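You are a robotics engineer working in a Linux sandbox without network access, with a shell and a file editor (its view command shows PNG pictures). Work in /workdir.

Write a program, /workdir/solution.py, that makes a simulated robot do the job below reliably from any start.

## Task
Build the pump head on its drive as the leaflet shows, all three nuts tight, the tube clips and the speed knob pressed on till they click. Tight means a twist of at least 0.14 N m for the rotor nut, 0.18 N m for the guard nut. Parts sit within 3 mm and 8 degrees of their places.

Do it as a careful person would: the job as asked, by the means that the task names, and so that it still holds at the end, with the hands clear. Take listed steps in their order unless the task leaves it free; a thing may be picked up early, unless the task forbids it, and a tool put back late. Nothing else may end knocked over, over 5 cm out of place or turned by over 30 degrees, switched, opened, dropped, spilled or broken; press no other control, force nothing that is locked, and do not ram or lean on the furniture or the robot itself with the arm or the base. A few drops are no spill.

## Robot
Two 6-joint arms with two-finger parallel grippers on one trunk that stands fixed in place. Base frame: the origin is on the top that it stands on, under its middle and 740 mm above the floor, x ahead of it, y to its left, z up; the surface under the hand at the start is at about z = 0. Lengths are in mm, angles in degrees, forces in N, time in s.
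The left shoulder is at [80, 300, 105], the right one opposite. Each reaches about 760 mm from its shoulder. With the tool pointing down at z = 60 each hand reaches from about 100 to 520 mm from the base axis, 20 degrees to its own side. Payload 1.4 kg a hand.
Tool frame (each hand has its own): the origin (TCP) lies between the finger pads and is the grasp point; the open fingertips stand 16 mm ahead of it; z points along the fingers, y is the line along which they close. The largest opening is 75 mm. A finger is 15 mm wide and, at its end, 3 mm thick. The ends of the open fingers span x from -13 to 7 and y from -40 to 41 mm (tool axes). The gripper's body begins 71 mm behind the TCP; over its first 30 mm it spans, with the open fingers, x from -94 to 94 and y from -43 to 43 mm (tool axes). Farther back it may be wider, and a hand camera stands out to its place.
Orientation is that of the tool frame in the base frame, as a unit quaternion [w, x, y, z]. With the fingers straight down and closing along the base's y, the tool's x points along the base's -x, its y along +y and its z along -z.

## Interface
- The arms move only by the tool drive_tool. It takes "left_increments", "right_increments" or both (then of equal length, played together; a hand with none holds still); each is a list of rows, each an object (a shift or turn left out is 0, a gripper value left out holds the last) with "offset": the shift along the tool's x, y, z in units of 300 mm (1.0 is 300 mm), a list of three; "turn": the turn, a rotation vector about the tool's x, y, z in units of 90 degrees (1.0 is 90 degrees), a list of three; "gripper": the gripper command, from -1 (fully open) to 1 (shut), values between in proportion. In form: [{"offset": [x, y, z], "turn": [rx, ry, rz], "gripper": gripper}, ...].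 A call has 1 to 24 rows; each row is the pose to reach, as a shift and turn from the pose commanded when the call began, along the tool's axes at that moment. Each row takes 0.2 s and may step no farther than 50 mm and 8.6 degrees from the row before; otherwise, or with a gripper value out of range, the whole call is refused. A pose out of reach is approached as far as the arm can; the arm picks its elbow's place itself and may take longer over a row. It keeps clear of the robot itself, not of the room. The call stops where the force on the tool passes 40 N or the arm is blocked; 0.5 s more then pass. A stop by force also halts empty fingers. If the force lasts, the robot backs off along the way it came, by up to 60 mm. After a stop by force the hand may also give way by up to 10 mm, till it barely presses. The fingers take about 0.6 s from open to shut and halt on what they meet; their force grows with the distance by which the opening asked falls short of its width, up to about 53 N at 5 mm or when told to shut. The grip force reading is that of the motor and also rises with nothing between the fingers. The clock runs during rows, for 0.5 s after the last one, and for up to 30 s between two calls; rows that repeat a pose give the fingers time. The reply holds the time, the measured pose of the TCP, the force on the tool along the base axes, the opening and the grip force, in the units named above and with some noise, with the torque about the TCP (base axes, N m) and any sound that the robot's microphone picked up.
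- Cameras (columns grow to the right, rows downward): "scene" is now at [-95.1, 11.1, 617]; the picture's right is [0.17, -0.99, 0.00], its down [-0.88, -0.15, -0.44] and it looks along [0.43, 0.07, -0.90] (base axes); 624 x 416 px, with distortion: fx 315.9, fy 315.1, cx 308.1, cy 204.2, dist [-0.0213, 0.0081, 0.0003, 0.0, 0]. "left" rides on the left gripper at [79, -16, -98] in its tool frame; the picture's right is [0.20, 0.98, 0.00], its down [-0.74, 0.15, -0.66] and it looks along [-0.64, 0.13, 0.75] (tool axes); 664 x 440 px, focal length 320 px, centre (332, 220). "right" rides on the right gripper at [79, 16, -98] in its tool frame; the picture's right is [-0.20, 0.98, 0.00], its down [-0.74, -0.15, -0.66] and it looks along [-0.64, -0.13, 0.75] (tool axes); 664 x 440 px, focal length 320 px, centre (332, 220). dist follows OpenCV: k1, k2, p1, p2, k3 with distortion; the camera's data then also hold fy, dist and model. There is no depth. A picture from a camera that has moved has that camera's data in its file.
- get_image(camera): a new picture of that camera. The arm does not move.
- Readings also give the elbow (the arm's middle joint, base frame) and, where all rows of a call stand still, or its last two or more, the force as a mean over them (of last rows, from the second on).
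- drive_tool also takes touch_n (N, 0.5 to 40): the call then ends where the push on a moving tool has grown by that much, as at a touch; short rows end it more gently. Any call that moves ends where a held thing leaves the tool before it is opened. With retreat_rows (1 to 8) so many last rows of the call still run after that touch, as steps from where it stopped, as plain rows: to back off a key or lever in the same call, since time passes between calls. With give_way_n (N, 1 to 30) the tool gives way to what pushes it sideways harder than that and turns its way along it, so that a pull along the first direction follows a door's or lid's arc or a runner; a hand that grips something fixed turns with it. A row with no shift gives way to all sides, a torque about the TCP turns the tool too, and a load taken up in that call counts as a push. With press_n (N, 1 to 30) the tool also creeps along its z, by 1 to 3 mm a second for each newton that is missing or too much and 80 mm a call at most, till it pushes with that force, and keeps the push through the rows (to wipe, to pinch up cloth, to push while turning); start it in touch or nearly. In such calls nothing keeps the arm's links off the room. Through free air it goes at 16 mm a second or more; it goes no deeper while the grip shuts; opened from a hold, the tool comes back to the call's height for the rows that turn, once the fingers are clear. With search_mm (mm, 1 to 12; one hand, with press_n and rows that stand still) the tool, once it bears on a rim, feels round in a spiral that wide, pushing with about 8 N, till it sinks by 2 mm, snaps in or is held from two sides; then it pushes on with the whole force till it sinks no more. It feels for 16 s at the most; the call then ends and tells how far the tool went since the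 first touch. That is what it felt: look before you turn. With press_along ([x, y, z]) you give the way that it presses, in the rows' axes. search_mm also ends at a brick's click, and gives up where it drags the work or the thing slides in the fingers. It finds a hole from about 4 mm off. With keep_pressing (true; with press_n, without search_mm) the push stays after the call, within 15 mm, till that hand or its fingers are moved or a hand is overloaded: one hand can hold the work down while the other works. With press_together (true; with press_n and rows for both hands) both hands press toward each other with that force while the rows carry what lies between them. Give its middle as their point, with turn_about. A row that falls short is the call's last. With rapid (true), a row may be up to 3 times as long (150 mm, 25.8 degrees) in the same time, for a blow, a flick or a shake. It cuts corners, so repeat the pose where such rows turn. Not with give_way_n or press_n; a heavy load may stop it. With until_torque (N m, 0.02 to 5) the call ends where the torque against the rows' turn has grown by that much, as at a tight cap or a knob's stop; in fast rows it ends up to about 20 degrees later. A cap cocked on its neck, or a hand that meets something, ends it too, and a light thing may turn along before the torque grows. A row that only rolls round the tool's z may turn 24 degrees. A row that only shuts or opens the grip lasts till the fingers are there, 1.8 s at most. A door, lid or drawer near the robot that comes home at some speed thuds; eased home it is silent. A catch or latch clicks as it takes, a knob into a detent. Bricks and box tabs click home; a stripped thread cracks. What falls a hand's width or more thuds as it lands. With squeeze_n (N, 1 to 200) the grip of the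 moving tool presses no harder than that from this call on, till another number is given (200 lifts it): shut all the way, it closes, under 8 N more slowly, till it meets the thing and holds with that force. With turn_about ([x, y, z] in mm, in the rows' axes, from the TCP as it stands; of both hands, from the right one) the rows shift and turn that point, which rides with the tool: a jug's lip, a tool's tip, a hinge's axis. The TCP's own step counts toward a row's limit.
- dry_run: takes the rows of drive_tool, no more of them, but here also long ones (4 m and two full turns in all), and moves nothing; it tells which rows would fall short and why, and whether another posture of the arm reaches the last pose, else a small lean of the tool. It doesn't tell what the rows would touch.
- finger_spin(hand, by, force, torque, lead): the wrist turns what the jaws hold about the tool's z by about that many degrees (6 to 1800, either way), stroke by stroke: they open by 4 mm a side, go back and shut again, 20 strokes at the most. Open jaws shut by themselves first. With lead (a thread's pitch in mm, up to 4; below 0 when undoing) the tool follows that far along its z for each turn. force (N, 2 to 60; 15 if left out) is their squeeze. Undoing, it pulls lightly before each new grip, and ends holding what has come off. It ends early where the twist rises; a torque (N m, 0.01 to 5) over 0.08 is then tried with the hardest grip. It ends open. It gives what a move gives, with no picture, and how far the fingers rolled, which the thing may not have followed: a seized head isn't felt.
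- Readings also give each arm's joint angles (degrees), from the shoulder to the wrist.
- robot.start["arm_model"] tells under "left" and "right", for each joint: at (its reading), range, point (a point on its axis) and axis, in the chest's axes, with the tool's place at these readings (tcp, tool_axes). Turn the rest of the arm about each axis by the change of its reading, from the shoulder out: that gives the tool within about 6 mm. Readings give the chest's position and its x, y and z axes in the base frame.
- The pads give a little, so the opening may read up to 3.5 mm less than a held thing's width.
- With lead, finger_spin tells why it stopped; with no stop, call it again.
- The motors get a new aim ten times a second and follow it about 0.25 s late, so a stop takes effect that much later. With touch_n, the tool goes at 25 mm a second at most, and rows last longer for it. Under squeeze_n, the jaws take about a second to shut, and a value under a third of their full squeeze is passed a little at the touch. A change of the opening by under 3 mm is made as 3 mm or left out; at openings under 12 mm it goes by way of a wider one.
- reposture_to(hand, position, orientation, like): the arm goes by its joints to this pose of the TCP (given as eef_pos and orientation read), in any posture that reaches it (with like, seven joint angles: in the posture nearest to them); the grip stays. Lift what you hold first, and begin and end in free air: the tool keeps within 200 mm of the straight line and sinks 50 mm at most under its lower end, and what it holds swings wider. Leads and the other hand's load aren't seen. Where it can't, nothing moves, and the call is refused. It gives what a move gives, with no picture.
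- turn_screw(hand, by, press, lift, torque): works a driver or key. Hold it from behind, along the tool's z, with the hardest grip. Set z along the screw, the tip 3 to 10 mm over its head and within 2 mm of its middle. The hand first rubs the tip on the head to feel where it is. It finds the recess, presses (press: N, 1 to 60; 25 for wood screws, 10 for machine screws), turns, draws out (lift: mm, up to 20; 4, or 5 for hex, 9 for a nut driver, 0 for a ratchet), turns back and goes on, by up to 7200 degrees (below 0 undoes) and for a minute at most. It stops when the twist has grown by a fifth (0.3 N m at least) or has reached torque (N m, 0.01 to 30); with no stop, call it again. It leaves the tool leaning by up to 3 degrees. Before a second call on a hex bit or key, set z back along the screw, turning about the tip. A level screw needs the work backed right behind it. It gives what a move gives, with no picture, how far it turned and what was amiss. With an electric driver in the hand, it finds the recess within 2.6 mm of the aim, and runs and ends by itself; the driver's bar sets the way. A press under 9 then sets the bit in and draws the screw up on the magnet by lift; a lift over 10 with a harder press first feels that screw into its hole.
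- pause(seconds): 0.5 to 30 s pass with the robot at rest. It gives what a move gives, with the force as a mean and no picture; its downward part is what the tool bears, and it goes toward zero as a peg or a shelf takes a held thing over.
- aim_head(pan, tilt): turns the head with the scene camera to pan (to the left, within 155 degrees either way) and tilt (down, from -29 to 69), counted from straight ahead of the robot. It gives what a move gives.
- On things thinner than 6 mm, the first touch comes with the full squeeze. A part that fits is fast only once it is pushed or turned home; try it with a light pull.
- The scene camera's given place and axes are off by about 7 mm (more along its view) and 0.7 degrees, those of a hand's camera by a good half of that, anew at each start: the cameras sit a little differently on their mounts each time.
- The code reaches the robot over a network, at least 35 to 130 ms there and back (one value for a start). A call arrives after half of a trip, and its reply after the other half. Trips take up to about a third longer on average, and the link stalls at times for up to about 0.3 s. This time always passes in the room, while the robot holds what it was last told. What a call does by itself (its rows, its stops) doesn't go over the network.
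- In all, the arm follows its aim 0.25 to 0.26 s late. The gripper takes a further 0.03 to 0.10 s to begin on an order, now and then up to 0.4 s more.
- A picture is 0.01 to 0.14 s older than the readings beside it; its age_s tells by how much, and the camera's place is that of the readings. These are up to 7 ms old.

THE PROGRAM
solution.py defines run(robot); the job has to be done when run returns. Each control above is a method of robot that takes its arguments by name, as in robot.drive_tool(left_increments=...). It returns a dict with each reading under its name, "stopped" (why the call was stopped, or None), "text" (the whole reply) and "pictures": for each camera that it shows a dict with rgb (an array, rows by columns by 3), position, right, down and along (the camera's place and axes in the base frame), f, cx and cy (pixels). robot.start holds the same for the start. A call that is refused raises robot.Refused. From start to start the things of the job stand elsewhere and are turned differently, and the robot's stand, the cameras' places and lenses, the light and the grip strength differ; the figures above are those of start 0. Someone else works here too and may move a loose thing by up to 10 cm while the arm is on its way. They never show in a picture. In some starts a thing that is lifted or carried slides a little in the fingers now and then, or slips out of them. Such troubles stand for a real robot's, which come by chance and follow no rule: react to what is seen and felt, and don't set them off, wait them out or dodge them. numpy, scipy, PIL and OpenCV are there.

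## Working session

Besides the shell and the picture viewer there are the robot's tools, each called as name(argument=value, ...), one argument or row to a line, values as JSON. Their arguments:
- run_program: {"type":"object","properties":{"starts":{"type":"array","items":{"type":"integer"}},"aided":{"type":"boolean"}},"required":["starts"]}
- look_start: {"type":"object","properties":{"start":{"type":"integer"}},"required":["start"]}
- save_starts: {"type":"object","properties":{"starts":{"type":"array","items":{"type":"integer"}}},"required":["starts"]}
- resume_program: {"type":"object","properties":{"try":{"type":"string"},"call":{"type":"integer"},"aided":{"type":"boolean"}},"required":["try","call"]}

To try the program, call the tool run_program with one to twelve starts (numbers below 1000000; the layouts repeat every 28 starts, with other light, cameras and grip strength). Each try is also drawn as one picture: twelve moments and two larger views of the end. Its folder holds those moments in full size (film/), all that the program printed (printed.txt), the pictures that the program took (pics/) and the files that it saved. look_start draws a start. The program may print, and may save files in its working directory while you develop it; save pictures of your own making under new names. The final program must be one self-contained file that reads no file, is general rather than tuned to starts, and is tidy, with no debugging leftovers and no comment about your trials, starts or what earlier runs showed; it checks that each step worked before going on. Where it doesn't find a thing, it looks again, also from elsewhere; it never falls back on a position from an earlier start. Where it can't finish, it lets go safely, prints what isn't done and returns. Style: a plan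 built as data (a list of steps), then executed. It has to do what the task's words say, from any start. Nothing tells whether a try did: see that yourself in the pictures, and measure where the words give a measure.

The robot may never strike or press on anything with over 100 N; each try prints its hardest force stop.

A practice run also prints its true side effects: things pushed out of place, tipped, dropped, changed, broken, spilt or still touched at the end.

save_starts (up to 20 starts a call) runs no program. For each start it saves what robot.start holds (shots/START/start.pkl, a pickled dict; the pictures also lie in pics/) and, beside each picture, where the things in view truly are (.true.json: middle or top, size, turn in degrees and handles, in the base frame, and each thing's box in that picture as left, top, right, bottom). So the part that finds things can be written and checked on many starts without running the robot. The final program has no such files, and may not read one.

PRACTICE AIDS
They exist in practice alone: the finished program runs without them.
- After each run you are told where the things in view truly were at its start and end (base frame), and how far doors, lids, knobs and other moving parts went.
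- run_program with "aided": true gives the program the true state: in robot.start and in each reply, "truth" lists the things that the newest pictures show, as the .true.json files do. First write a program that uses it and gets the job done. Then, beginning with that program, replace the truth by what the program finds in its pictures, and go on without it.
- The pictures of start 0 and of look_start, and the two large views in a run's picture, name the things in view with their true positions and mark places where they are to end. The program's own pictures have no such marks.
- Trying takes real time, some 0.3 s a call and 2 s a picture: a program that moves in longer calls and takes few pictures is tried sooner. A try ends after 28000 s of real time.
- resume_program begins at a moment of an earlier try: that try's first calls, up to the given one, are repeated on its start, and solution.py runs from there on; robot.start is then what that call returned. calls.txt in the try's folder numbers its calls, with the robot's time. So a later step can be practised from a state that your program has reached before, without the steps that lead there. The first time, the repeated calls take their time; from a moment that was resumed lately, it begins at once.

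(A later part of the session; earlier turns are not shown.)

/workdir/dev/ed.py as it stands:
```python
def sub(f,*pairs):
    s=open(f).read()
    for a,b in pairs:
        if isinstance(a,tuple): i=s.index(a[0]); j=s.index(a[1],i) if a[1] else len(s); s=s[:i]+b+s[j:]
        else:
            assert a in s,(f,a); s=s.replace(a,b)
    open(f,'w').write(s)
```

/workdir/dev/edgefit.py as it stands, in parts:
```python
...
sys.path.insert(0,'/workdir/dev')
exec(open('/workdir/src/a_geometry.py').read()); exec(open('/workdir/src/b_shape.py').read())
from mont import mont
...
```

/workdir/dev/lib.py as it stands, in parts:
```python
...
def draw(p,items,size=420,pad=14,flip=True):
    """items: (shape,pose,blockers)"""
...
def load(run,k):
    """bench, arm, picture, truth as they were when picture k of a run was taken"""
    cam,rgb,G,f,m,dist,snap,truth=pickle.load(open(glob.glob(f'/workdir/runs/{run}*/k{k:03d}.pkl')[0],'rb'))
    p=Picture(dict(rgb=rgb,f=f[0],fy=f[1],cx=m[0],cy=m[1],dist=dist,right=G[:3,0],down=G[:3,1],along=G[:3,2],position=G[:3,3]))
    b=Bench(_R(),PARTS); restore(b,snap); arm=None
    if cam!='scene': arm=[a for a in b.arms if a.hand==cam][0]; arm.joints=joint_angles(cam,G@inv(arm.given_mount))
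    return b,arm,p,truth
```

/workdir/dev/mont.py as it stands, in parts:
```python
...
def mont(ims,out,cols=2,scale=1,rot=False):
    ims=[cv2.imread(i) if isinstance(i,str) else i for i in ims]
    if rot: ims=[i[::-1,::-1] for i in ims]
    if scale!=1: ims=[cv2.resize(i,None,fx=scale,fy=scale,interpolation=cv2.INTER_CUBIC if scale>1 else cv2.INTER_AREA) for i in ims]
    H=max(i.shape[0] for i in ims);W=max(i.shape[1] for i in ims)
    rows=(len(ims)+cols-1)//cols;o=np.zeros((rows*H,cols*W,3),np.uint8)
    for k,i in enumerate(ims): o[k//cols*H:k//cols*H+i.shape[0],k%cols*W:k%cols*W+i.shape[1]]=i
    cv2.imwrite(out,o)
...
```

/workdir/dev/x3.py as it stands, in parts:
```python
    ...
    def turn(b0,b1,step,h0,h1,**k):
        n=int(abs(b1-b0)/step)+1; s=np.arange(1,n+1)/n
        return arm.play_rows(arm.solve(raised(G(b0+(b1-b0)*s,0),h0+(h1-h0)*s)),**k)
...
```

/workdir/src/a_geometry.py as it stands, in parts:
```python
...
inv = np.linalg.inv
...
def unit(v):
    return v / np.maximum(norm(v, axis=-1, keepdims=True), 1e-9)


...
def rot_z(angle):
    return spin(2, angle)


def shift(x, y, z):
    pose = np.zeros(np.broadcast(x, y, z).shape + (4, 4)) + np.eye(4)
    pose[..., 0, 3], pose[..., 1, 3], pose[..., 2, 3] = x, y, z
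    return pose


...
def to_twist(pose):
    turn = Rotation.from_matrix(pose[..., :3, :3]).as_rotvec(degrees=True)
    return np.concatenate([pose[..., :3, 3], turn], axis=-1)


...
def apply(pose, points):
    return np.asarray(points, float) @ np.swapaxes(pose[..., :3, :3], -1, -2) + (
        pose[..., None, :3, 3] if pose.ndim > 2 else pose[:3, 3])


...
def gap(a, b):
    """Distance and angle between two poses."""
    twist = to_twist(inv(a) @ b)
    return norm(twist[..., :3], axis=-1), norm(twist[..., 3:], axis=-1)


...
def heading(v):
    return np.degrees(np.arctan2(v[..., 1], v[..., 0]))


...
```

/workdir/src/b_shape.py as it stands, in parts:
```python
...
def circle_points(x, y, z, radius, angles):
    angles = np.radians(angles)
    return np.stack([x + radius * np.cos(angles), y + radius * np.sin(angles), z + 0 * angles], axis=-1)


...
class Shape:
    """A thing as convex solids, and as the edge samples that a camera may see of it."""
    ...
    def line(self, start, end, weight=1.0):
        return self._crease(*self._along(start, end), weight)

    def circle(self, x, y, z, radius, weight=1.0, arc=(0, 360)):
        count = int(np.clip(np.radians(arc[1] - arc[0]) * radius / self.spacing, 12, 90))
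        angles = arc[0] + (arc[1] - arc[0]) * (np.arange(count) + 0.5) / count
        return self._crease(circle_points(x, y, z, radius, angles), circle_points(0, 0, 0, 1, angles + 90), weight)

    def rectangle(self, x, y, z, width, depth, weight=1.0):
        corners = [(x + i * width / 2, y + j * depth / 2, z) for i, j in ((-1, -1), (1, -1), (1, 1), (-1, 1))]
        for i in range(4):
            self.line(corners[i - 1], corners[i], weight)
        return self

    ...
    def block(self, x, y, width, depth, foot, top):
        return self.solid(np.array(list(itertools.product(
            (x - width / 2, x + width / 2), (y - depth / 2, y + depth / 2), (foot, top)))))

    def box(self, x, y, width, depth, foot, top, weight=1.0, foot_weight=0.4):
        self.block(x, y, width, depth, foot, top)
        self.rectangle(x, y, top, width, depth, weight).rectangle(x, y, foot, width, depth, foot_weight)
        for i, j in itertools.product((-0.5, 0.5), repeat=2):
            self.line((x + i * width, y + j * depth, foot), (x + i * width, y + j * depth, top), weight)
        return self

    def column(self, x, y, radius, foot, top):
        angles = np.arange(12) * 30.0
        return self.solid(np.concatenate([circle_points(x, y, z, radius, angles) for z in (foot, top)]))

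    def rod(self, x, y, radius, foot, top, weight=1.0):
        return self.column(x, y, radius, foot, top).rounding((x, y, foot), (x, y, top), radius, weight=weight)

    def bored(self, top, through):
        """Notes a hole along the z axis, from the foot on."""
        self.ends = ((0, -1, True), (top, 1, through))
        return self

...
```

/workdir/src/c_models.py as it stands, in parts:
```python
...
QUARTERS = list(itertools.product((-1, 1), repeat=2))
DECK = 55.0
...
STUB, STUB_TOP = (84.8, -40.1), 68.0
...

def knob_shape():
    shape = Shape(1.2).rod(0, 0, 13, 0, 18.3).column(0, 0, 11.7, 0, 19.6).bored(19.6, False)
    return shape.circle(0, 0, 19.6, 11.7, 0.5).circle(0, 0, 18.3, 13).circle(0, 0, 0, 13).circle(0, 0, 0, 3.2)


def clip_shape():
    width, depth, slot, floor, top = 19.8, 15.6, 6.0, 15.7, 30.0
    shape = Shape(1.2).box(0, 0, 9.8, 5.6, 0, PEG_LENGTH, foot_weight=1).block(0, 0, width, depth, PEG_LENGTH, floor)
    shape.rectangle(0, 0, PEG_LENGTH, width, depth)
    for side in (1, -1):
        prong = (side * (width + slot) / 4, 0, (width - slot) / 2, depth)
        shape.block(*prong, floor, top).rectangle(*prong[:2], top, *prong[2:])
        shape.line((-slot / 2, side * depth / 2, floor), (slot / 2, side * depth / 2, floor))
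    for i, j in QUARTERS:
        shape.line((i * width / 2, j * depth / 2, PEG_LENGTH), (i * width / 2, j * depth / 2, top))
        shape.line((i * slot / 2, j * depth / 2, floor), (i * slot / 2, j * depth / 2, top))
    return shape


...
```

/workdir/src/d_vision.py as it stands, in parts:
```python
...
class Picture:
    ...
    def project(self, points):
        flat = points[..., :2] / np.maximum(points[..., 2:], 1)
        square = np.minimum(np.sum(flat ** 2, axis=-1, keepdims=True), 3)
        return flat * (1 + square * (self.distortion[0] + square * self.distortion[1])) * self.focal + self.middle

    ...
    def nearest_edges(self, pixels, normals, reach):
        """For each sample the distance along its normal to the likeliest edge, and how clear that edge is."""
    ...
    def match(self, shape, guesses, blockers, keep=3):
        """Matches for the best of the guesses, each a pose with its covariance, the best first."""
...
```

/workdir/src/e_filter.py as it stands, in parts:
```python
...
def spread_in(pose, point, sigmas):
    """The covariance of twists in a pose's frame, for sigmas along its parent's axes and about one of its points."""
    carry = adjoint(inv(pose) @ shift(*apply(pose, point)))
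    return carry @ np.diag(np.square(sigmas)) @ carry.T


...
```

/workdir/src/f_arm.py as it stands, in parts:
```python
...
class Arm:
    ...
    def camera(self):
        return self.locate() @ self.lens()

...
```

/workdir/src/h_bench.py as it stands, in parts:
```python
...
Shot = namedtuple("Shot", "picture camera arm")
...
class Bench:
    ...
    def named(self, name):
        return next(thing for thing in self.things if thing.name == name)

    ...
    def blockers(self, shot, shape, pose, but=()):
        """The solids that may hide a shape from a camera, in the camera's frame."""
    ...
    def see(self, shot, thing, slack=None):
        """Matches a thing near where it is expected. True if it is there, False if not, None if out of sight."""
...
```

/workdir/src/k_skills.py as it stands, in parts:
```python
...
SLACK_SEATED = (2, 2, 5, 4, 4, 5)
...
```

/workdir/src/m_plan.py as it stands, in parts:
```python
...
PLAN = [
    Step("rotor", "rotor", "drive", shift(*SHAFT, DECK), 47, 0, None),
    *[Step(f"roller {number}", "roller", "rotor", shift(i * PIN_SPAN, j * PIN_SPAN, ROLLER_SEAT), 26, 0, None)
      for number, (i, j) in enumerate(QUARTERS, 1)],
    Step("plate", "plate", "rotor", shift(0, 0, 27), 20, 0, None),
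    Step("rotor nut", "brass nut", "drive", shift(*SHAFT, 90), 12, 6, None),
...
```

```bash
cd /workdir; cat dev/lib.py dev/mont.py; cat src/d_vision.py src/b_shape.py
```

```text
import glob,sys,pickle,json,time,os
sys.path.insert(0,'/workdir/dev')
for _f in sorted(glob.glob('/workdir/src/*.py')): exec(compile(open(_f).read(),_f,'exec'))
from mont import mont
np.set_printoptions(precision=2,suppress=True,linewidth=170)
NONE=np.zeros((0,FACES,4))
def draw(p,items,size=420,pad=14,flip=True):
    """items: (shape,pose,blockers)"""
    U=[p.outline(*it).pixels for it in items]; uv=np.concatenate(U)
    if not len(uv): uv=np.array([[0,0],p.size])
    lo=np.maximum(uv.min(0)-pad,0).astype(int);hi=np.minimum(uv.max(0)+pad,p.size).astype(int); s=size/(hi-lo).max()
    im=cv2.resize((255*(p.rgb[lo[1]:hi[1],lo[0]:hi[0],::-1]/255)**.8).astype('u1'),None,fx=s,fy=s,interpolation=cv2.INTER_CUBIC)
    for u,c in zip(U,itertools.cycle([(0,255,0),(255,0,255),(0,255,255),(255,255,0)])):
        for q in (u-lo+.5)*s-.5: cv2.circle(im,tuple((q*16).astype(int)),12,c,-1,cv2.LINE_AA,4)
    return np.ascontiguousarray(im[::-1,::-1] if flip else im)
def label(im,t): cv2.putText(im,t,(3,16),0,.5,(0,0,255),2); return im
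class _R:
    class Refused(Exception): pass
    def __init__(s,n=1): s.start=pickle.load(open(f'/workdir/shots/{n}/start.pkl','rb'))
def _hooks():
    s=open('/workdir/dev/hooks.py').read(); exec(s[s.index('def snapshot'):s.index('_tm=')],globals())
_hooks()
def load(run,k):
    """bench, arm, picture, truth as they were when picture k of a run was taken"""
    cam,rgb,G,f,m,dist,snap,truth=pickle.load(open(glob.glob(f'/workdir/runs/{run}*/k{k:03d}.pkl')[0],'rb'))
    p=Picture(dict(rgb=rgb,f=f[0],fy=f[1],cx=m[0],cy=m[1],dist=dist,right=G[:3,0],down=G[:3,1],along=G[:3,2],position=G[:3,3]))
    b=Bench(_R(),PARTS); restore(b,snap); arm=None
    if cam!='scene': arm=[a for a in b.arms if a.hand==cam][0]; arm.joints=joint_angles(cam,G@inv(arm.given_mount))
    return b,arm,p,truth
import sys,cv2,numpy as np
def mont(ims,out,cols=2,scale=1,rot=False):
    ims=[cv2.imread(i) if isinstance(i,str) else i for i in ims]
    if rot: ims=[i[::-1,::-1] for i in ims]
    if scale!=1: ims=[cv2.resize(i,None,fx=scale,fy=scale,interpolation=cv2.INTER_CUBIC if scale>1 else cv2.INTER_AREA) for i in ims]
    H=max(i.shape[0] for i in ims);W=max(i.shape[1] for i in ims)
    rows=(len(ims)+cols-1)//cols;o=np.zeros((rows*H,cols*W,3),np.uint8)
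    for k,i in enumerate(ims): o[k//cols*H:k//cols*H+i.shape[0],k%cols*W:k%cols*W+i.shape[1]]=i
    cv2.imwrite(out,o)
if __name__=='__main__':
    mont(sys.argv[4:],'/workdir/dev/v.png',int(sys.argv[1]),float(sys.argv[2]),int(sys.argv[3]))


# ---------------------------------------------------------------- matching shapes to pictures

Outline = namedtuple("Outline", "points pixels normals weights motion share")
Match = namedtuple("Match", "pose quality information pull share")
BINS = 8
EDGE_NOISE = 0.9


def sample_image(image, pixels):
    pixels = np.asarray(pixels, np.float32)
    return cv2.remap(image, pixels, None, cv2.INTER_LINEAR, borderMode=cv2.BORDER_REPLICATE)


class Picture:
    """One picture. Poses and solids given to it are in its camera's frame."""

    def __init__(self, data):
        self.rgb = np.asarray(data["rgb"], np.float32)
        self.size = np.array(self.rgb.shape[1::-1])
        self.focal = np.array([data["f"], data.get("fy", data["f"])])
        self.middle = np.array([data["cx"], data["cy"]])
        self.distortion = np.array(data.get("dist", [0, 0]), float)[:2]
        axes = Rotation.from_matrix(np.array([data["right"], data["down"], data["along"]]).T).as_matrix()
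        self.given_pose = frame(axes, data["position"])
        smooth = cv2.GaussianBlur(self.rgb, (0, 0), 0.6)
        self.slopes = [cv2.Scharr(smooth, -1, *order, scale=1 / (32 * np.sqrt(3))) for order in ((1, 0), (0, 1))]
        self.grain = max(1.5, 2.2 * np.percentile(norm(np.concatenate(self.slopes, axis=2), axis=2), 35))
        self._maps = {}

    def project(self, points):
        flat = points[..., :2] / np.maximum(points[..., 2:], 1)
        square = np.minimum(np.sum(flat ** 2, axis=-1, keepdims=True), 3)
        return flat * (1 + square * (self.distortion[0] + square * self.distortion[1])) * self.focal + self.middle

    def rays(self, pixels):
        seen = flat = (np.asarray(pixels) - self.middle) / self.focal
        for _ in range(4):
            square = np.sum(flat ** 2, axis=-1, keepdims=True)
            flat = seen / (1 + square * (self.distortion[0] + square * self.distortion[1]))
        return np.concatenate([flat, np.ones_like(flat[..., :1])], axis=-1)

    def shows(self, points, border=3):
        pixels = self.project(points)
        return (points[..., 2] > 20) & np.all((pixels > border) & (pixels < self.size - 1 - border), axis=-1)

    def outline(self, shape, pose, blockers, limit=900):
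        """The visible edge samples of a shape, and how they move in the picture as the shape is twisted."""
        eye = inv(pose)[:3, 3]
        points, tangents, weights = shape.edges(eye)
        slant = norm(np.cross(tangents, unit(points - eye)), axis=1)
        chosen = np.flatnonzero((weights > 0) & (slant > 0.2))
        chosen = chosen[::len(chosen) // (2 * limit) + 1]
        chosen = chosen[~hidden(eye, points[chosen], shape.solids, -0.25)]
        whole = weights[chosen].sum()
        seen = apply(pose, points[chosen])
        chosen = chosen[self.shows(seen) & ~hidden(np.zeros(3), seen, blockers, 0.6)]
        points, tangents, weights = points[chosen], tangents[chosen], weights[chosen]
        pixels = self.project(apply(pose, points))
        steps = [np.eye(3)[i] + 0 * points for i in range(3)] + [np.radians(np.cross(axis, points)) for axis in np.eye(3)]
        motion = (self.project(apply(pose, points + 0.01 * np.array(steps + [tangents]))) - pixels) / 0.01
        normals = unit(motion[6])[:, ::-1] * (1, -1)
        length = np.minimum(norm(motion[6], axis=1) * shape.spacing / 2, 1)
        return Outline(points, pixels, normals, weights * length, motion[:6], weights.sum() / max(whole, 1e-9))

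    def nearest_edges(self, pixels, normals, reach):
        """For each sample the distance along its normal to the likeliest edge, and how clear that edge is."""
        steps = np.arange(-reach - 0.5, reach + 0.6, 0.5)
        tangents = normals[:, ::-1] * (1, -1)
        line = pixels[:, None] + normals[:, None] * steps[:, None]
        dx, dy = (sum(sample_image(slope, line + tangents[:, None] * k) for k in (-1, 0, 1)) / 3 for slope in self.slopes)
        across = norm(dx * normals[:, None, :1] + dy * normals[:, None, 1:], axis=2)
        along = norm(dx * tangents[:, None, :1] + dy * tangents[:, None, 1:], axis=2)[:, 1:-1]
        before, peak, after = across[:, :-2], across[:, 1:-1], across[:, 2:]
        crest = (peak >= before) & (peak > after)
        offsets = steps[1:-1] + crest * 0.25 * (before - after) / np.minimum(before - 2 * peak + after, -1e-6)
        clear = crest * peak ** 2 / (peak ** 2 + 5 * along ** 2 + self.grain ** 2)
        best = np.argmax(clear * peak ** 0.4 * np.exp(-1.2 * (offsets / reach) ** 2), axis=1)
        rows = np.arange(len(best))
        return offsets[rows, best], clear[rows, best]

    def edge_maps(self, blur):
        """How clearly edges of each direction run near each pixel; about zero on plain and on busy ground."""
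        if blur not in self._maps:
            if blur:
                self._maps[blur] = np.array([cv2.GaussianBlur(layer, (0, 0), blur) for layer in self.edge_maps(0)])
            else:
                dx, dy = self.slopes
                xx, xy, yy = (np.sum(a * b, axis=2) for a, b in ((dx, dx), (dx, dy), (dy, dy)))
                total = xx + yy + np.float32((1.5 * self.grain) ** 2)
                turns = np.arange(BINS, dtype=np.float32) * np.float32(np.pi / BINS)
                layers = np.array([((xx * c * c + 2 * xy * c * s + yy * s * s) / total) ** 3
                                   for c, s in zip(np.cos(turns), np.sin(turns))])
                self._maps[0] = layers - layers.mean(axis=0)
        return self._maps[blur]

    def support(self, outline, twists, blur):
        """How well the outline lies on edges after each of the twists."""
        some = slice(None, None, len(outline.weights) // 110 + 1)
        motion = outline.motion[:, some].astype(np.float32)
        pixels = outline.pixels[some].astype(np.float32) + np.tensordot(twists.astype(np.float32), motion, 1)
        pixels = np.clip(pixels + 0.5, 0, (self.size - 1).astype(np.float32)).astype(np.int32)
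        bins = np.round(heading(outline.normals[some]) * BINS / 180).astype(np.int32) % BINS
        index = (bins * self.size[1] + pixels[..., 1]) * self.size[0] + pixels[..., 0]
        return self.edge_maps(blur).ravel()[index] @ outline.weights[some] / outline.weights[some].sum()

    def search(self, outline, cov, keep=3):
        """The best few twists, well apart from each other, out of those that the covariance allows."""
        rng = np.random.default_rng(0)
        root = np.linalg.cholesky(cov + 1e-9 * np.eye(6))
        across = np.einsum("knc,nc->nk", outline.motion, outline.normals) @ root
        spreads, axes = np.linalg.eigh(across.T @ across / len(across))
        spreads, root = np.sqrt(np.maximum(spreads, 1e-9)), root @ axes
        blurs = [1.0, 2.0, 4.0]
        while len(blurs) > 1 and np.prod(np.maximum(3.5 * spreads / blurs[-2], 1)) < 4000:
            blurs.pop()
        count = int(np.clip(np.prod(np.maximum(3.5 * spreads / blurs[-1], 1)), 60, 12000))
        draws = rng.normal(size=(count, 6)) * np.where(spreads > blurs[-1] / 2, 1.2, 0)
        for blur in blurs[::-1] + [1.0]:
            scores = self.support(outline, draws @ root.T, blur) * np.exp(-0.015 * np.sum(draws ** 2, axis=1))
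            best = []
            while len(best) < (keep if blur == 1 else 4 * keep) and scores.max() > -1:
                best.append((scores.max(), draws[scores.argmax()]))
                scores[norm((draws - best[-1][1]) * spreads, axis=1) < 2 * blur] = -2
            jitter = rng.normal(size=(60, 1, 6)) * np.minimum(0.5 * blur / spreads, 0.5)
            jitter[0] = 0
            draws = (np.array([draw for _, draw in best]) + jitter).reshape(-1, 6)
        return [(score, root @ draw) for score, draw in best]

    def refine(self, shape, expected, cov, blockers, twist=np.zeros(6), reaches=(4, 3, 2, 2)):
        """Draws the shape's edges onto the picture's. The pull is the information times the twist still to go."""
        stiffness = inv(cov + 1e-8 * np.eye(6))
        for reach in reaches:
            pose = expected @ from_twist(twist)
            outline = self.outline(shape, pose, blockers)
            if len(outline.weights) < 15:
                return Match(pose, 0.0, np.zeros((6, 6)), np.zeros(6), outline.share)
            offsets, clear = self.nearest_edges(outline.pixels, outline.normals, reach)
            slope = np.einsum("knc,nc->nk", outline.motion, outline.normals)
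            step = np.zeros(6)
            for _ in range(4):
                misses = offsets - slope @ step
                trust = outline.weights * clear ** 2 / (1 + (misses / (0.3 * reach)) ** 2) ** 2 / EDGE_NOISE ** 2
                information, pull = slope.T @ (slope * trust[:, None]), slope.T @ (trust * offsets)
                step = np.linalg.solve(information + stiffness, pull - stiffness @ twist)
            twist = twist + step
        quality = np.sum(outline.weights * clear * np.exp(-0.5 * (misses / 0.8) ** 2)) / outline.weights.sum()
        return Match(expected @ from_twist(twist), quality, information, pull - information @ step, outline.share)

    def hole_agreement(self, shape, pose):
        """1 if the end of a shape that faces the camera shows a hole just as it should, -1 if not, 0 if no end shows."""
        for z, facing, has_hole in shape.ends:
            if facing * pose[:3, 2] @ unit(-apply(pose, (0, 0, z))) > 0.3:
                middle, ring = (sample_image(self.rgb, self.project(apply(pose, circle_points(0, 0, z, radius, np.arange(0, 360, 30))))[None])
                                for radius in (1.2, 6))
                return 1 if (middle.mean() < 0.8 * np.median(ring.mean(axis=-1))) == has_hole else -1
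        return 0

    def merit(self, shape, match):
        return match.quality + 0.08 * self.hole_agreement(shape, match.pose)

    def match(self, shape, guesses, blockers, keep=3):
        """Matches for the best of the guesses, each a pose with its covariance, the best first."""
        leads = []
        for pose, cov in guesses:
            outline = self.outline(shape, pose, blockers, 150)
            if len(outline.weights) >= 15:
                leads += [(score, pose, cov, twist) for score, twist in self.search(outline, cov, 2)]
        leads.sort(key=lambda lead: -lead[0])
        matches = [(self.refine(shape, pose, cov, blockers, twist), pose, cov) for _, pose, cov, twist in leads[:keep]]
        return sorted(matches, key=lambda found: -self.merit(shape, found[0]))


# ---------------------------------------------------------------- shapes

FACES = 14


def circle_points(x, y, z, radius, angles):
    angles = np.radians(angles)
    return np.stack([x + radius * np.cos(angles), y + radius * np.sin(angles), z + 0 * angles], axis=-1)


def hull_planes(corners):
    """The outward planes of a convex body, padded to a fixed count."""
    planes = ConvexHull(corners).equations
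    planes = planes[np.unique(planes.round(3), axis=0, return_index=True)[1]]
    return np.resize(planes, (FACES, 4))


def moved_solids(solids, pose):
    return solids @ inv(pose)


def hidden(eye, points, solids, swell=0.0):
    """Which points lie behind or inside one of the solids, seen from the eye."""
    if not len(solids) or not len(points):
        return np.zeros(len(points), bool)
    planes = solids.reshape(-1, 4).astype(np.float32)
    outside = (planes[:, :3] @ eye + planes[:, 3] - swell).astype(np.float32).reshape(-1, FACES, 1)
    closing = (planes[:, :3] @ (eye - points).T.astype(np.float32)).reshape(-1, FACES, len(points))
    closing[closing == 0] = 1e-9
    crossing = outside / closing
    enter = np.where(closing > 0, crossing, 0).max(axis=1)
    leave = np.where(closing < 0, crossing, 1).min(axis=1)
    return (enter < leave).any(axis=0)


def hulls_of(bodies):
    """The corners of all the convex solids of shapes with their poses."""
    return [apply(pose, hull) for shape, pose in bodies for hull in shape.hulls]


class Shape:
    """A thing as convex solids, and as the edge samples that a camera may see of it."""

    def __init__(self, spacing=1.5):
        self.spacing = spacing
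        self.solids = np.zeros((0, FACES, 4))
        self.hulls, self.corners = [], np.zeros((0, 3))
        self.creases = np.zeros((0, 7))
        self.rounds = np.zeros((0, 12))
        self.ends = ()

    def solid(self, corners):
        self.solids = np.concatenate([self.solids, hull_planes(corners)[None]])
        self.hulls.append(corners)
        self.corners = np.concatenate(self.hulls)
        return self

    @property
    def centre(self):
        return (self.corners.min(axis=0) + self.corners.max(axis=0)) / 2

    @property
    def radius(self):
        return norm(self.corners - self.centre, axis=1).max()

    def _along(self, start, end):
        start, end = np.asarray(start, float), np.asarray(end, float)
        count = int(np.clip(norm(end - start) / self.spacing, 3, 40))
        shares = (np.arange(count)[:, None] + 1) / (count + 1)
        return start + (end - start) * shares, np.tile(unit(end - start), (count, 1))

    def _crease(self, points, tangents, weight):
        self.creases = np.concatenate([self.creases, np.c_[points, tangents, np.full(len(points), weight)]])
        return self

    def line(self, start, end, weight=1.0):
        return self._crease(*self._along(start, end), weight)

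    def circle(self, x, y, z, radius, weight=1.0, arc=(0, 360)):
        count = int(np.clip(np.radians(arc[1] - arc[0]) * radius / self.spacing, 12, 90))
        angles = arc[0] + (arc[1] - arc[0]) * (np.arange(count) + 0.5) / count
        return self._crease(circle_points(x, y, z, radius, angles), circle_points(0, 0, 0, 1, angles + 90), weight)

    def rectangle(self, x, y, z, width, depth, weight=1.0):
        corners = [(x + i * width / 2, y + j * depth / 2, z) for i, j in ((-1, -1), (1, -1), (1, 1), (-1, 1))]
        for i in range(4):
            self.line(corners[i - 1], corners[i], weight)
        return self

    def rounding(self, start, end, radius, facing=(0, 0, 0), spread=180, weight=1.0):
        """A round surface about an axis, whose outline shows where its normal is within spread of facing."""
        points, tangents = self._along(start, end)
        rest = np.r_[weight, radius, unit(np.array(facing, float)), np.cos(np.radians(spread))]
        self.rounds = np.concatenate([self.rounds, np.c_[points, tangents, np.tile(rest, (len(points), 1))]])
        return self

    def block(self, x, y, width, depth, foot, top):
        return self.solid(np.array(list(itertools.product(
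            (x - width / 2, x + width / 2), (y - depth / 2, y + depth / 2), (foot, top)))))

    def box(self, x, y, width, depth, foot, top, weight=1.0, foot_weight=0.4):
        self.block(x, y, width, depth, foot, top)
        self.rectangle(x, y, top, width, depth, weight).rectangle(x, y, foot, width, depth, foot_weight)
        for i, j in itertools.product((-0.5, 0.5), repeat=2):
            self.line((x + i * width, y + j * depth, foot), (x + i * width, y + j * depth, top), weight)
        return self

    def column(self, x, y, radius, foot, top):
        angles = np.arange(12) * 30.0
        return self.solid(np.concatenate([circle_points(x, y, z, radius, angles) for z in (foot, top)]))

    def rod(self, x, y, radius, foot, top, weight=1.0):
        return self.column(x, y, radius, foot, top).rounding((x, y, foot), (x, y, top), radius, weight=weight)

    def bored(self, top, through):
        """Notes a hole along the z axis, from the foot on."""
        self.ends = ((0, -1, True), (top, 1, through))
        return self

    def edges(self, eye):
        """Points, tangents and weights of the edges and outlines for an eye given in the shape's frame."""
        centres, tangents, weights, radii, facing, limit = np.split(self.rounds, (3, 6, 7, 8, 11), axis=1)
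        toward = eye - centres
        toward -= tangents * np.sum(toward * tangents, axis=1, keepdims=True)
        sine = radii / np.maximum(norm(toward, axis=1, keepdims=True), radii)
        across = np.cross(tangents, unit(toward)) * np.sqrt(1 - sine ** 2)
        samples = [self.creases]
        for side in (1, -1):
            normals = unit(toward) * sine + side * across
            shows = np.sum(normals * facing, axis=1, keepdims=True) >= limit
            samples.append(np.c_[centres + radii * normals, tangents, weights * shows])
        samples = np.concatenate(samples)
        return samples[:, :3], samples[:, 3:6], samples[:, 6]
```

```bash
cd /workdir; grep -h 'knob' runs/013_start9[89]/notes.txt runs/013_start100/notes.txt | grep '   see' | cut -c1-90 | head -8; cat > dev/t_knob.py <<'E'
from lib import *
ims=[]
for run,k in (('013_start98',15),('013_start98',18),('013_start98',21),('013_start98',23),('013_start99',18),('013_start99',25),('013_start100',22),('013_start100',26)):
    b,arm,p,T=load(run,k+0); t=b.named('knob'); pose=inv(arm.camera().pose)@t.pose
    uv=p.project(apply(pose,t.shape.centre)).astype(int); c=p.rgb[max(uv[1]-45,0):uv[1]+45,max(uv[0]-45,0):uv[0]+45,::-1]
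    ims.append(cv2.resize((255*(c/255)**.55).astype('u1'),None,fx=4,fy=4,interpolation=cv2.INTER_CUBIC)[::-1,::-1])
mont(ims,'v.png',4)
print([x for x in T if 'knob' in x['name'] or 'nut' in x['name']])
E
cd dev; python t_knob.py
```

```text
[44 t73 p14]    see knob True 0.77 1.0 [ 2.4 -1.2 -0.4 -0.4 -0.7 -0.1]
[46 t75 p15]    see knob True 0.78 1.0 [ 0.7 -0.2 -0.2 -0.1 -0.3 -0. ]
[50 t80 p16]    see knob True 0.74 0.66 [ 0.8 -0.7  1.4 -0.2 -0.4  0. ]
[55 t88 p17]    see knob True 0.72 0.66 [ 0.1 -0.1 -0.  -0.   0.1  0. ]
[58 t92 p18]    see knob True 0.71 0.66 [ 0.  -0.1 -0.  -0.   0.1  0. ]
[64 t103 p19]    see knob True 0.7 0.66 [ 0. -0. -0. -0.  0.  0.]
[66 t105 p20]    see knob True 0.7 0.66 [ 0. -0. -0. -0.  0.  0.]
[73 t116 p21]    see knob True 0.72 0.78 [ 0.1  0.2 -6.2  0.1  0.2 -0. ]
[{'name': 'rotor nut', 'centre': [513.0, -272.0, 8.0], 'size': [27.0, 27.0, 16.0], 'yaw': -166.0, 'tilt': 0, 'foot_top_z': [0.0, 16.0]}, {'name': 'guard nut', 'centre': [261.0, -138.0, 8.0], 'size': [27.0, 27.0, 16.0], 'yaw': -117.0, 'tilt': 0, 'foot_top_z': [0.0, 16.0]}, {'name': 'guard nut', 'centre': [252.0, -389.0, 8.0], 'size': [27.0, 27.0, 16.0], 'yaw': 38.0, 'tilt': 0, 'foot_top_z': [0.0, 16.0]}, {'name': 'speed knob', 'centre': [325.0, -112.0, 65.0], 'size': [26.0, 26.0, 20.0], 'yaw': -34.0, 'tilt': 0, 'foot_top_z': [55.0, 75.0]}]
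```

View /workdir/dev/v.png

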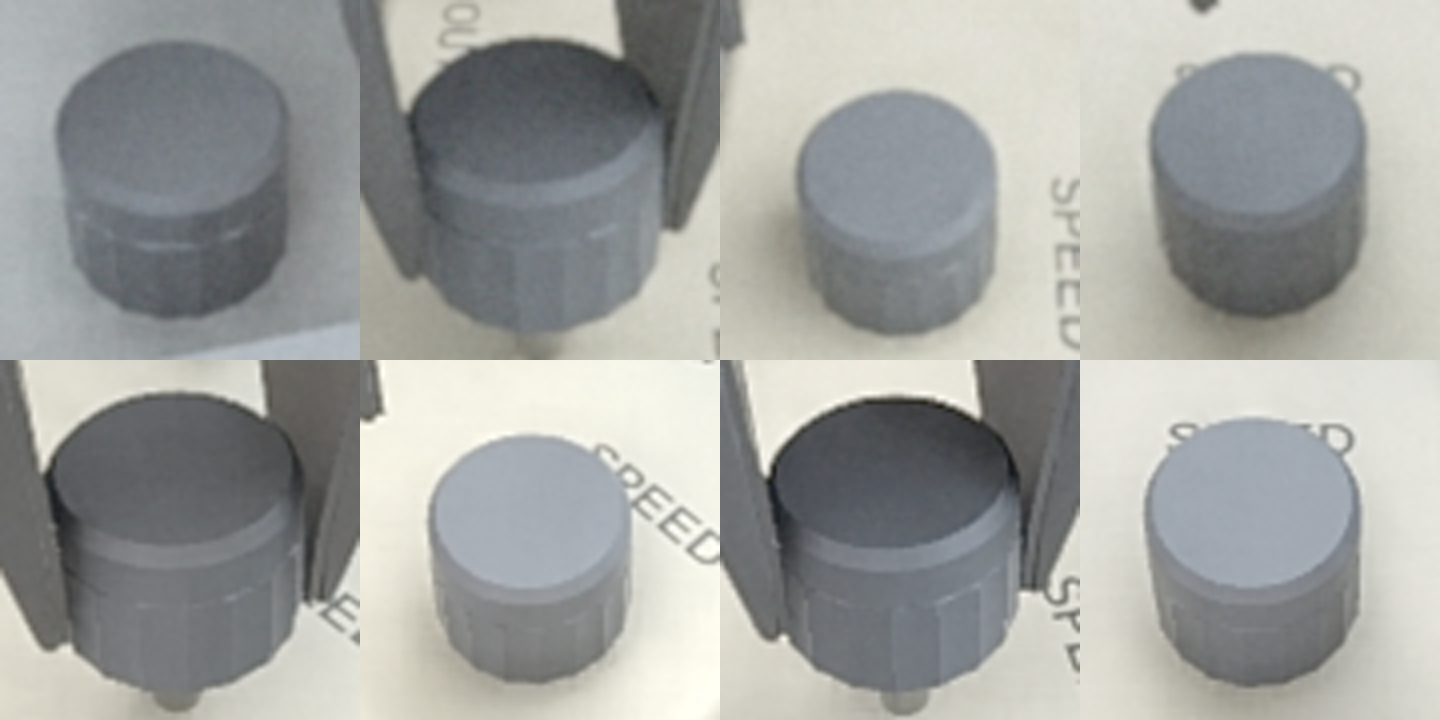

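```bash
cd /workdir; cat > dev/t_knob.py <<'E'
from lib import *
from scipy.optimize import minimize
views=[]
for run,k in (('013_start98',23),('013_start99',28),('013_start100',26)):
    b,arm,p,T=load(run,k); shot=Shot(p,arm.camera,arm); b.see(shot,b.drive)
    views.append((p,inv(arm.camera().pose)@b.drive.pose@shift(*STUB,DECK)))
def radial(p,pose,r,z,angs):
    P=circle_points(0,0,z,r,angs); uv=p.project(apply(pose,P)); t=p.project(apply(pose,circle_points(0,0,z,r,angs+1)))-uv
    n=unit(t)[:,::-1]*(1,-1); out=p.project(apply(pose,circle_points(0,0,z,r+1,angs)))-uv; s=np.sum(out*n,axis=1)
    off,cl=p.nearest_edges(uv,n,1.5); return off/s,cl
for p,pose in views:
    eye=inv(pose)[:3,3]; a0=heading(eye); print('eye',eye.round(0))
    for name,r,z,a in (('bottom near',12.8,0,np.arange(-50,51,5)),('top far',11.7,19.6,np.arange(140,221,5)),('top near',11.7,19.6,np.arange(-40,41,5)),('cham near',13,18.3,np.arange(-40,41,5)),('cham L',13,18.3,np.arange(85,115,3)),('cham R',13,18.3,-np.arange(85,115,3)),('bot L',13,0,np.arange(60,80,2)),('bot R',13,0,-np.arange(60,80,2))):
        o,c=radial(p,pose,r,z,a+a0); print('  ',name,round(r+np.average(o,weights=c**2+1e-6),2),c.mean().round(2))
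E
cd dev; python t_knob.py; cat ed.py
```

```text
eye [  8. -93. 138.]
   bottom near 12.79 0.93
   top far 10.88 0.95
   top near 11.92 0.91
   cham near 13.36 0.78
   cham L 12.55 0.95
   cham R 12.41 0.97
   bot L 12.68 0.94
   bot R 12.65 0.87
eye [-82. -39. 132.]
   bottom near 12.51 0.96
   top far 11.31 0.97
   top near 11.64 0.89
   cham near 13.07 0.93
   cham L 12.65 0.98
   cham R 12.89 0.68
   bot L 12.64 0.93
   bot R 12.66 0.9
eye [  7. -90. 146.]
   bottom near 12.75 0.96
   top far 11.33 0.9
   top near 11.82 0.98
   cham near 13.24 0.91
   cham L 12.5 0.98
   cham R 12.77 0.97
   bot L 12.66 0.96
   bot R 12.91 0.94
def sub(f,*pairs):
    s=open(f).read()
    for a,b in pairs:
        if isinstance(a,tuple): i=s.index(a[0]); j=s.index(a[1],i) if a[1] else len(s); s=s[:i]+b+s[j:]
        else:
            assert a in s,(f,a); s=s.replace(a,b)
    open(f,'w').write(s)
```

```bash
cd /workdir; python - <<'E'
import sys; sys.path.insert(0,'dev')
from ed import sub
sub('src/c_models.py',(("def knob_shape","def clip_shape"),'''def knob_shape():
    shape = Shape(1.2).rod(0, 0, 12.65, 0, 17.5).column(0, 0, 11.5, 0, 19.3).bored(19.3, False)
    return shape.circle(0, 0, 19.3, 11.5).circle(0, 0, 17.5, 12.65, 0.6).circle(0, 0, 0, 12.65).circle(0, 0, 0, 3.2)


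'''))
sub('src/a_geometry.py',('''    turn = Rotation.from_matrix(pose[..., :3, :3]).as_rotvec(degrees=True)
    return np.concatenate([pose[..., :3, 3], turn], axis=-1)''','''    turn = Rotation.from_matrix(pose[..., :3, :3].reshape(-1, 3, 3)).as_rotvec(degrees=True)
    return np.concatenate([pose[..., :3, 3], turn.reshape(pose.shape[:-2] + (3,))], axis=-1)'''))
E
cat > dev/t_clip.py <<'E'
from lib import *
ims=[]
for run,k,n in (('013_start98',34,'blue clip'),('013_start98',38,'blue clip'),('013_start98',47,'red clip'),('013_start98',50,'red clip'),('013_start99',36,'blue clip'),('013_start100',40,'blue clip'),('013_start88',45,'rotor nut'),('013_start102',50,'guard nut 2')):
    b,arm,p,T=load(run,k+0); t=b.named(n); shot=Shot(p,arm.camera,arm); b.see(shot,b.drive); b.see(shot,t,None if t.parent is arm else SLACK_SEATED); pose=inv(arm.camera().pose)@t.pose
    ims.append(draw(p,[(t.shape,pose,b.blockers(shot,t.shape,t.pose,[t]))],380,22))
mont(ims,'v.png',4)
E
cd dev; python t_clip.py
```

```text
(no output)
```

View /workdir/dev/v.png

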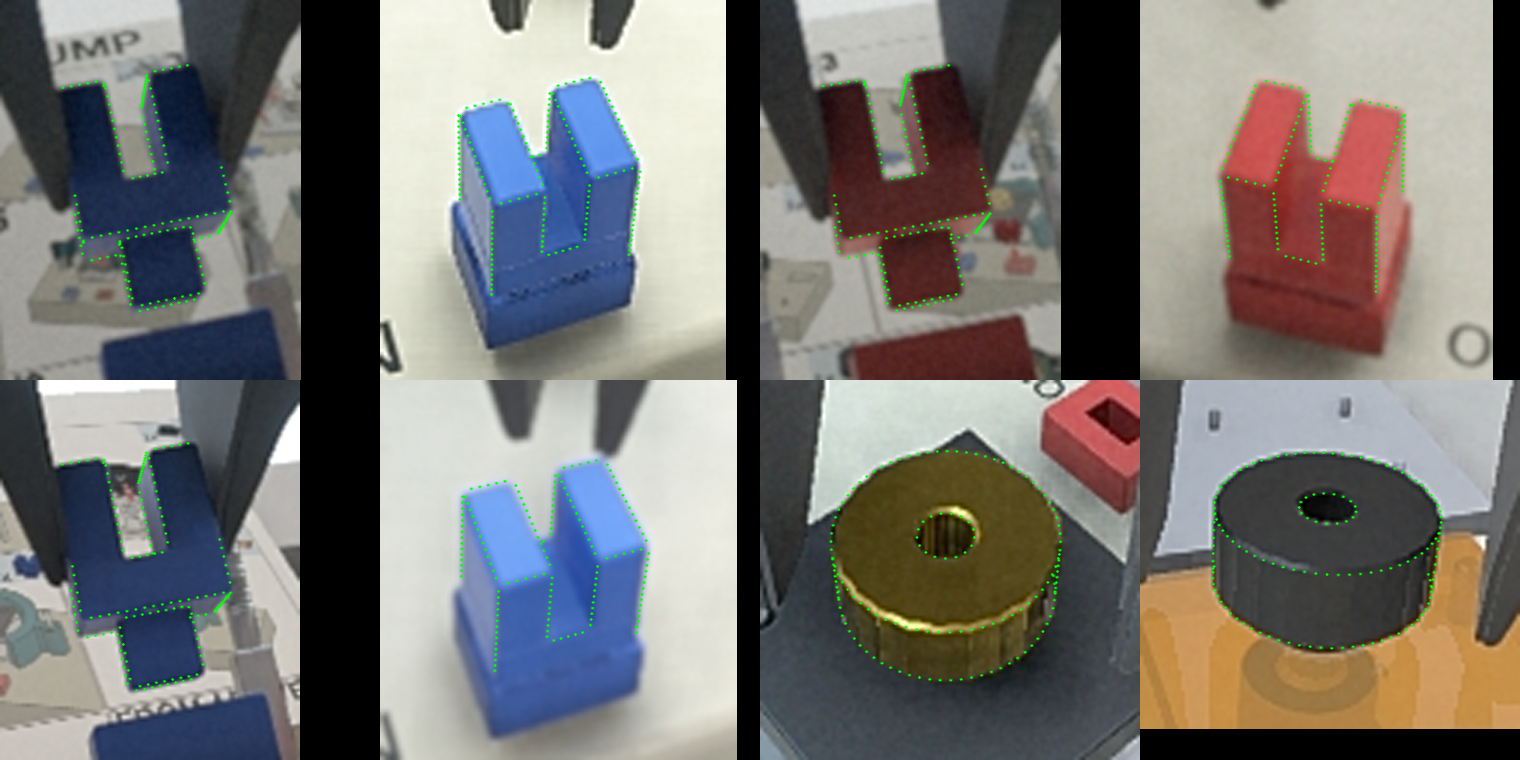

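```bash
cd /workdir; cat > dev/t_clip.py <<'E'
from lib import *
import re as _re
def shape_of(width,depth,slot,floor,top,pw,pd,foot,body):
    shape = Shape(1.2).box(0, 0, pw, pd, foot, body, foot_weight=1).block(0, 0, width, depth, body, floor)
    shape.rectangle(0, 0, body, width, depth)
    for side in (1, -1):
        prong = (side * (width + slot) / 4, 0, (width - slot) / 2, depth)
        shape.block(*prong, floor, top).rectangle(*prong[:2], top, *prong[2:])
        shape.line((-slot / 2, side * depth / 2, floor), (slot / 2, side * depth / 2, floor))
    for i, j in QUARTERS:
        shape.line((i * width / 2, j * depth / 2, body), (i * width / 2, j * depth / 2, top))
        shape.line((i * slot / 2, j * depth / 2, floor), (i * slot / 2, j * depth / 2, top))
    return shape
V=[]
for run in ('013_start98','013_start99','013_start100'):
    L=open(f'../runs/{run}/notes.txt').read().split('\n')
    for i,l in enumerate(L):
        m=_re.match(r'\[\d+ t\d+ p(\d+)\] (misfit (\w+ clip)|miss )',l)
        if not m: continue
        k=int(m.group(1)); b,arm,p,T=load(run,k); shot=Shot(p,arm.camera,arm)
        if m.group(3):
            if 'pressed' not in ' '.join(L[i-4:i]): continue
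            t=b.named(m.group(3)); kind='seated'
        elif arm.held and 'clip' in arm.held.name: t=arm.held; kind='held'
        else: continue
        b.see(shot,b.drive); s=[s for s in PLAN if s.part==t.name][0]; seat=b.drive.pose@s.pose
        tr=[x for x in T if x['name']==t.name.replace(' ',' tube ')]
        V.append((run,k,kind,p,arm.camera().pose,seat,t.pose,b.blockers(shot,t.shape,t.pose,[t]),tr and np.array(tr[0]['centre'])))
for P in ((19.8,15.6,6,15.7,30,9.8,5.6,0,9),(19.5,15.3,6.2,15.6,29.8,9.6,5.4,0.1,9.15),(19.6,15.4,6.2,15.6,29.6,9.6,5.4,0.2,9.2)):
    sh=shape_of(*P); print(P); out={}
    for run,k,kind,p,cam,seat,pose,bl,tr in V:
        if kind=='seated' and gap(seat,pose)[1]>90: seat=seat@rot_z(180)
        m=p.match(sh,[(inv(cam)@(seat if kind=='seated' else pose),spread_in(np.eye(4),sh.centre,(3,3,3,1,1,1)))],bl)[0][0]
        c=apply(cam@m.pose,(0,0,15))
        ref=apply(seat,(0,0,15)) if kind=='seated' else tr
        out.setdefault((run,kind),[]).append(np.r_[(inv(cam)[:3,:3]@(c-ref)) if kind=='seated' else c-ref,m.quality])
        if kind=='seated': out[run,kind][-1][2]=unit(ref-cam[:3,3])@(c-ref)
    for k,v in out.items(): print('  ',k,len(v),np.mean(v,0),np.std(v,0))
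for run in ('013_start98','013_start99','013_start100'):
    v=[v for v in V if v[0]==run and v[2]=='seated'][0]; print(run,apply(v[5],(0,0,15))-v[8])
E
cd dev; python t_clip.py
```

```text
(19.8, 15.6, 6, 15.7, 30, 9.8, 5.6, 0, 9)
   ('013_start98', 'held') 6 [4.89 4.67 0.27 0.69] [0.26 0.19 0.35 0.01]
   ('013_start98', 'seated') 2 [ 0.   -0.49  2.96  0.72] [0.04 0.01 0.24 0.02]
   ('013_start99', 'held') 5 [0.45 2.19 0.08 0.69] [0.39 0.2  0.27 0.01]
   ('013_start99', 'seated') 2 [-0.04 -0.26  2.    0.73] [0.01 0.14 0.66 0.  ]
   ('013_start100', 'held') 4 [-1.38 -5.85  0.24  0.71] [0.4  0.29 0.2  0.  ]
   ('013_start100', 'seated') 1 [-0.02 -0.47  2.97  0.72] [0. 0. 0. 0.]
(19.5, 15.3, 6.2, 15.6, 29.8, 9.6, 5.4, 0.1, 9.15)
   ('013_start98', 'held') 6 [3.57 4.83 0.01 0.68] [0.31 0.2  0.37 0.01]
   ('013_start98', 'seated') 2 [0.02 0.17 0.72 0.74] [0.02 0.04 0.08 0.01]
   ('013_start99', 'held') 5 [-1.24  2.74 -0.3   0.67] [0.28 0.2  0.27 0.01]
   ('013_start99', 'seated') 2 [-0.04  0.26  0.26  0.76] [0.01 0.08 0.38 0.  ]
   ('013_start100', 'held') 4 [-2.83 -5.67 -0.05  0.67] [0.42 0.3  0.2  0.01]
   ('013_start100', 'seated') 1 [-0.04  0.05  1.22  0.77] [0. 0. 0. 0.]
(19.6, 15.4, 6.2, 15.6, 29.6, 9.6, 5.4, 0.2, 9.2)
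   ('013_start98', 'held') 6 [ 2.92  4.89 -0.09  0.67] [0.35 0.2  0.37 0.01]
   ('013_start98', 'seated') 2 [0.01 0.11 1.28 0.76] [0.   0.01 0.21 0.02]
   ('013_start99', 'held') 5 [-2.03  2.99 -0.43  0.66] [0.3  0.2  0.27 0.01]
   ('013_start99', 'seated') 2 [0.   0.33 0.31 0.75] [0.06 0.14 0.73 0.01]
   ('013_start100', 'held') 4 [-3.88 -5.55 -0.24  0.68] [0.4  0.3  0.2  0.01]
   ('013_start100', 'seated') 1 [-0.05  0.08  1.49  0.77] [0. 0. 0. 0.]
013_start98 [ 1.81  4.95 -0.69]
013_start99 [-1.82  3.23 -0.7 ]
013_start100 [-3.82 -5.75 -0.7 ]
```

```bash
cd /workdir; grep -n '^\[\(4[3-9]\|5[0-9]\|6[0-2]\) ' runs/013_start100/notes.txt | cut -c1-210; python - <<'E'
import pickle
L=pickle.load(open('/workdir/runs/013_start100/log.pkl','rb'))
for i in range(49,57):
    n,k,r=L[i]; print(i+1,n,r.get('right_eef_pos'),r.get('right_opening'),r.get('right_finger_force'),[(t['centre'],t['tilt']) for t in r.get('truth',[]) if 'knob' in t['name']],r.get('stopped'))
E
python dev/mont.py 3 0.4 0 runs/013_start100/o01[4-6].jpg
```

```text
33:[43 t71 p14]    see board True 0.8 0.63 [ 0.6  1.4 -1.3  0.3 -0.   0.1]
34:[43 t71 p14]    identify knob True [('guard nut 1', 0.46, 0.79, 0), ('knob', 0.69, 0.93, 1)] black [ 413.5 -345.5   23.4] tilt 0.0
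35:[43 t71 p14]    identify roller 4 None [None] None [ 326.  -266.     8.3] tilt 0.0
36:[43 t71 p14]    identify rotor nut None [None] None [ 511.2 -276.2    7.6] tilt 0.0
37:[43 t71 p14] leg right (26, (0, 0, 11), 10, 2) 27.5 7 0 [ 321.33 -118.26   54.99]
38:[49 t77 p15]    see knob True 0.77 0.93 [ 0.1  0.9 -1.1  0.2 -0.1 -0. ]
39:[51 t80 p15] closed in [ 0.36  1.01  0.15 -0.04  0.2   0.25] [-0.1, -0.4, 0.2]
40:[54 t82 p16]    see knob False
41:[54 t82 p16] SETBACK the knob has slipped
42:[55 t83 p16] REPLY drive_tool {'stopped': 'stopped in row 1 (right hand): the held thing left the tool; the commanded pose is now the measured one', 'stopped in row 1 (right hand)': 'the held thing left the 
43:[55 t83 p16] SETBACK the hand met something
44:[59 t89 p17]    see drive True 0.67 1.0 [0.1 0.1 0.  0.  0.  0. ]
45:[59 t89 p17]    see leaflet True 0.72 1.0 [ 0.2 -0.1 -0.5  0.1  0.1 -0.1]
46:[59 t89 p17]    see board True 0.78 1.0 [-0.1  0.2  0.1 -0.1  0.  -0. ]
47:[59 t89 p17]    see rack True 0.62 1.0 [ 0.4 -0.3  0.1  0.   0.  -0. ]
48:[59 t89 p17]    search rotor:403,324 roller 1:155,3 roller 2:230,-298 roller 3:156,-176 roller 4:325,-268 plate:215,137 rotor nut:510,-279 track:397,200 blue clip:373,-177 red clip:167,-244 guard:220,10 guar
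49:[62 t97 p18]    see board True 0.73 0.52 [ 0.4 -0.8  0.5 -0.1  0.1  0.1]
50:[62 t97 p18]    see rack True 0.84 0.51 [-0.5 -5.5  1.3 -0.2  0.2 -0.2]
51:[62 t97 p18]    identify knob True [('guard nut 1', 0.55, 1.0, -1), ('knob', 0.73, 0.89, 1)] black [ 407.8 -346.4   23.6] tilt 1.0
52:[62 t97 p18]    identify roller 4 None [('roller 4', 0.86, 0.44, 0)] white [ 324.9 -267.8    8.4] tilt 0.0
53:[62 t97 p18]    identify rotor nut None [('rotor nut', 0.73, 0.27, -1)] brass [ 510.2 -278.7    9.6] tilt 0.0
54:[62 t97 p18] leg right (26, (0, 0, 11), 10, 2) 27.5 7 0 [ 320.63 -118.36   54.99]
50 drive_tool [420.7, -339.2, 33.7] 40.0 0.1 [([418.0, -340.0, 24.0], 0)] None
51 drive_tool [420.3, -339.1, 32.4] 40.0 0.1 [([418.0, -340.0, 24.0], 0)] None
52 drive_tool [419.2, -338.9, 30.1] 24.4 23.7 [([416.0, -340.0, 24.0], 0)] None
53 drive_tool [417.2, -339.9, 69.5] 19.6 0.3 [([413.0, -341.0, 24.0], 0)] None
54 get_image None None None [([413.0, -341.0, 24.0], 0)] None
55 drive_tool [417.0, -340.6, 71.9] 0.0 18.2 [([413.0, -341.0, 24.0], 0)] stopped in row 1 (right hand): the held thing left the tool; the commanded pose is now the measured one
56 drive_tool [417.3, -339.7, 100.0] 0.0 17.4 [([413.0, -341.0, 24.0], 0)] None
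57 dry_run None None None [([413.0, -341.0, 24.0], 0)] None
```

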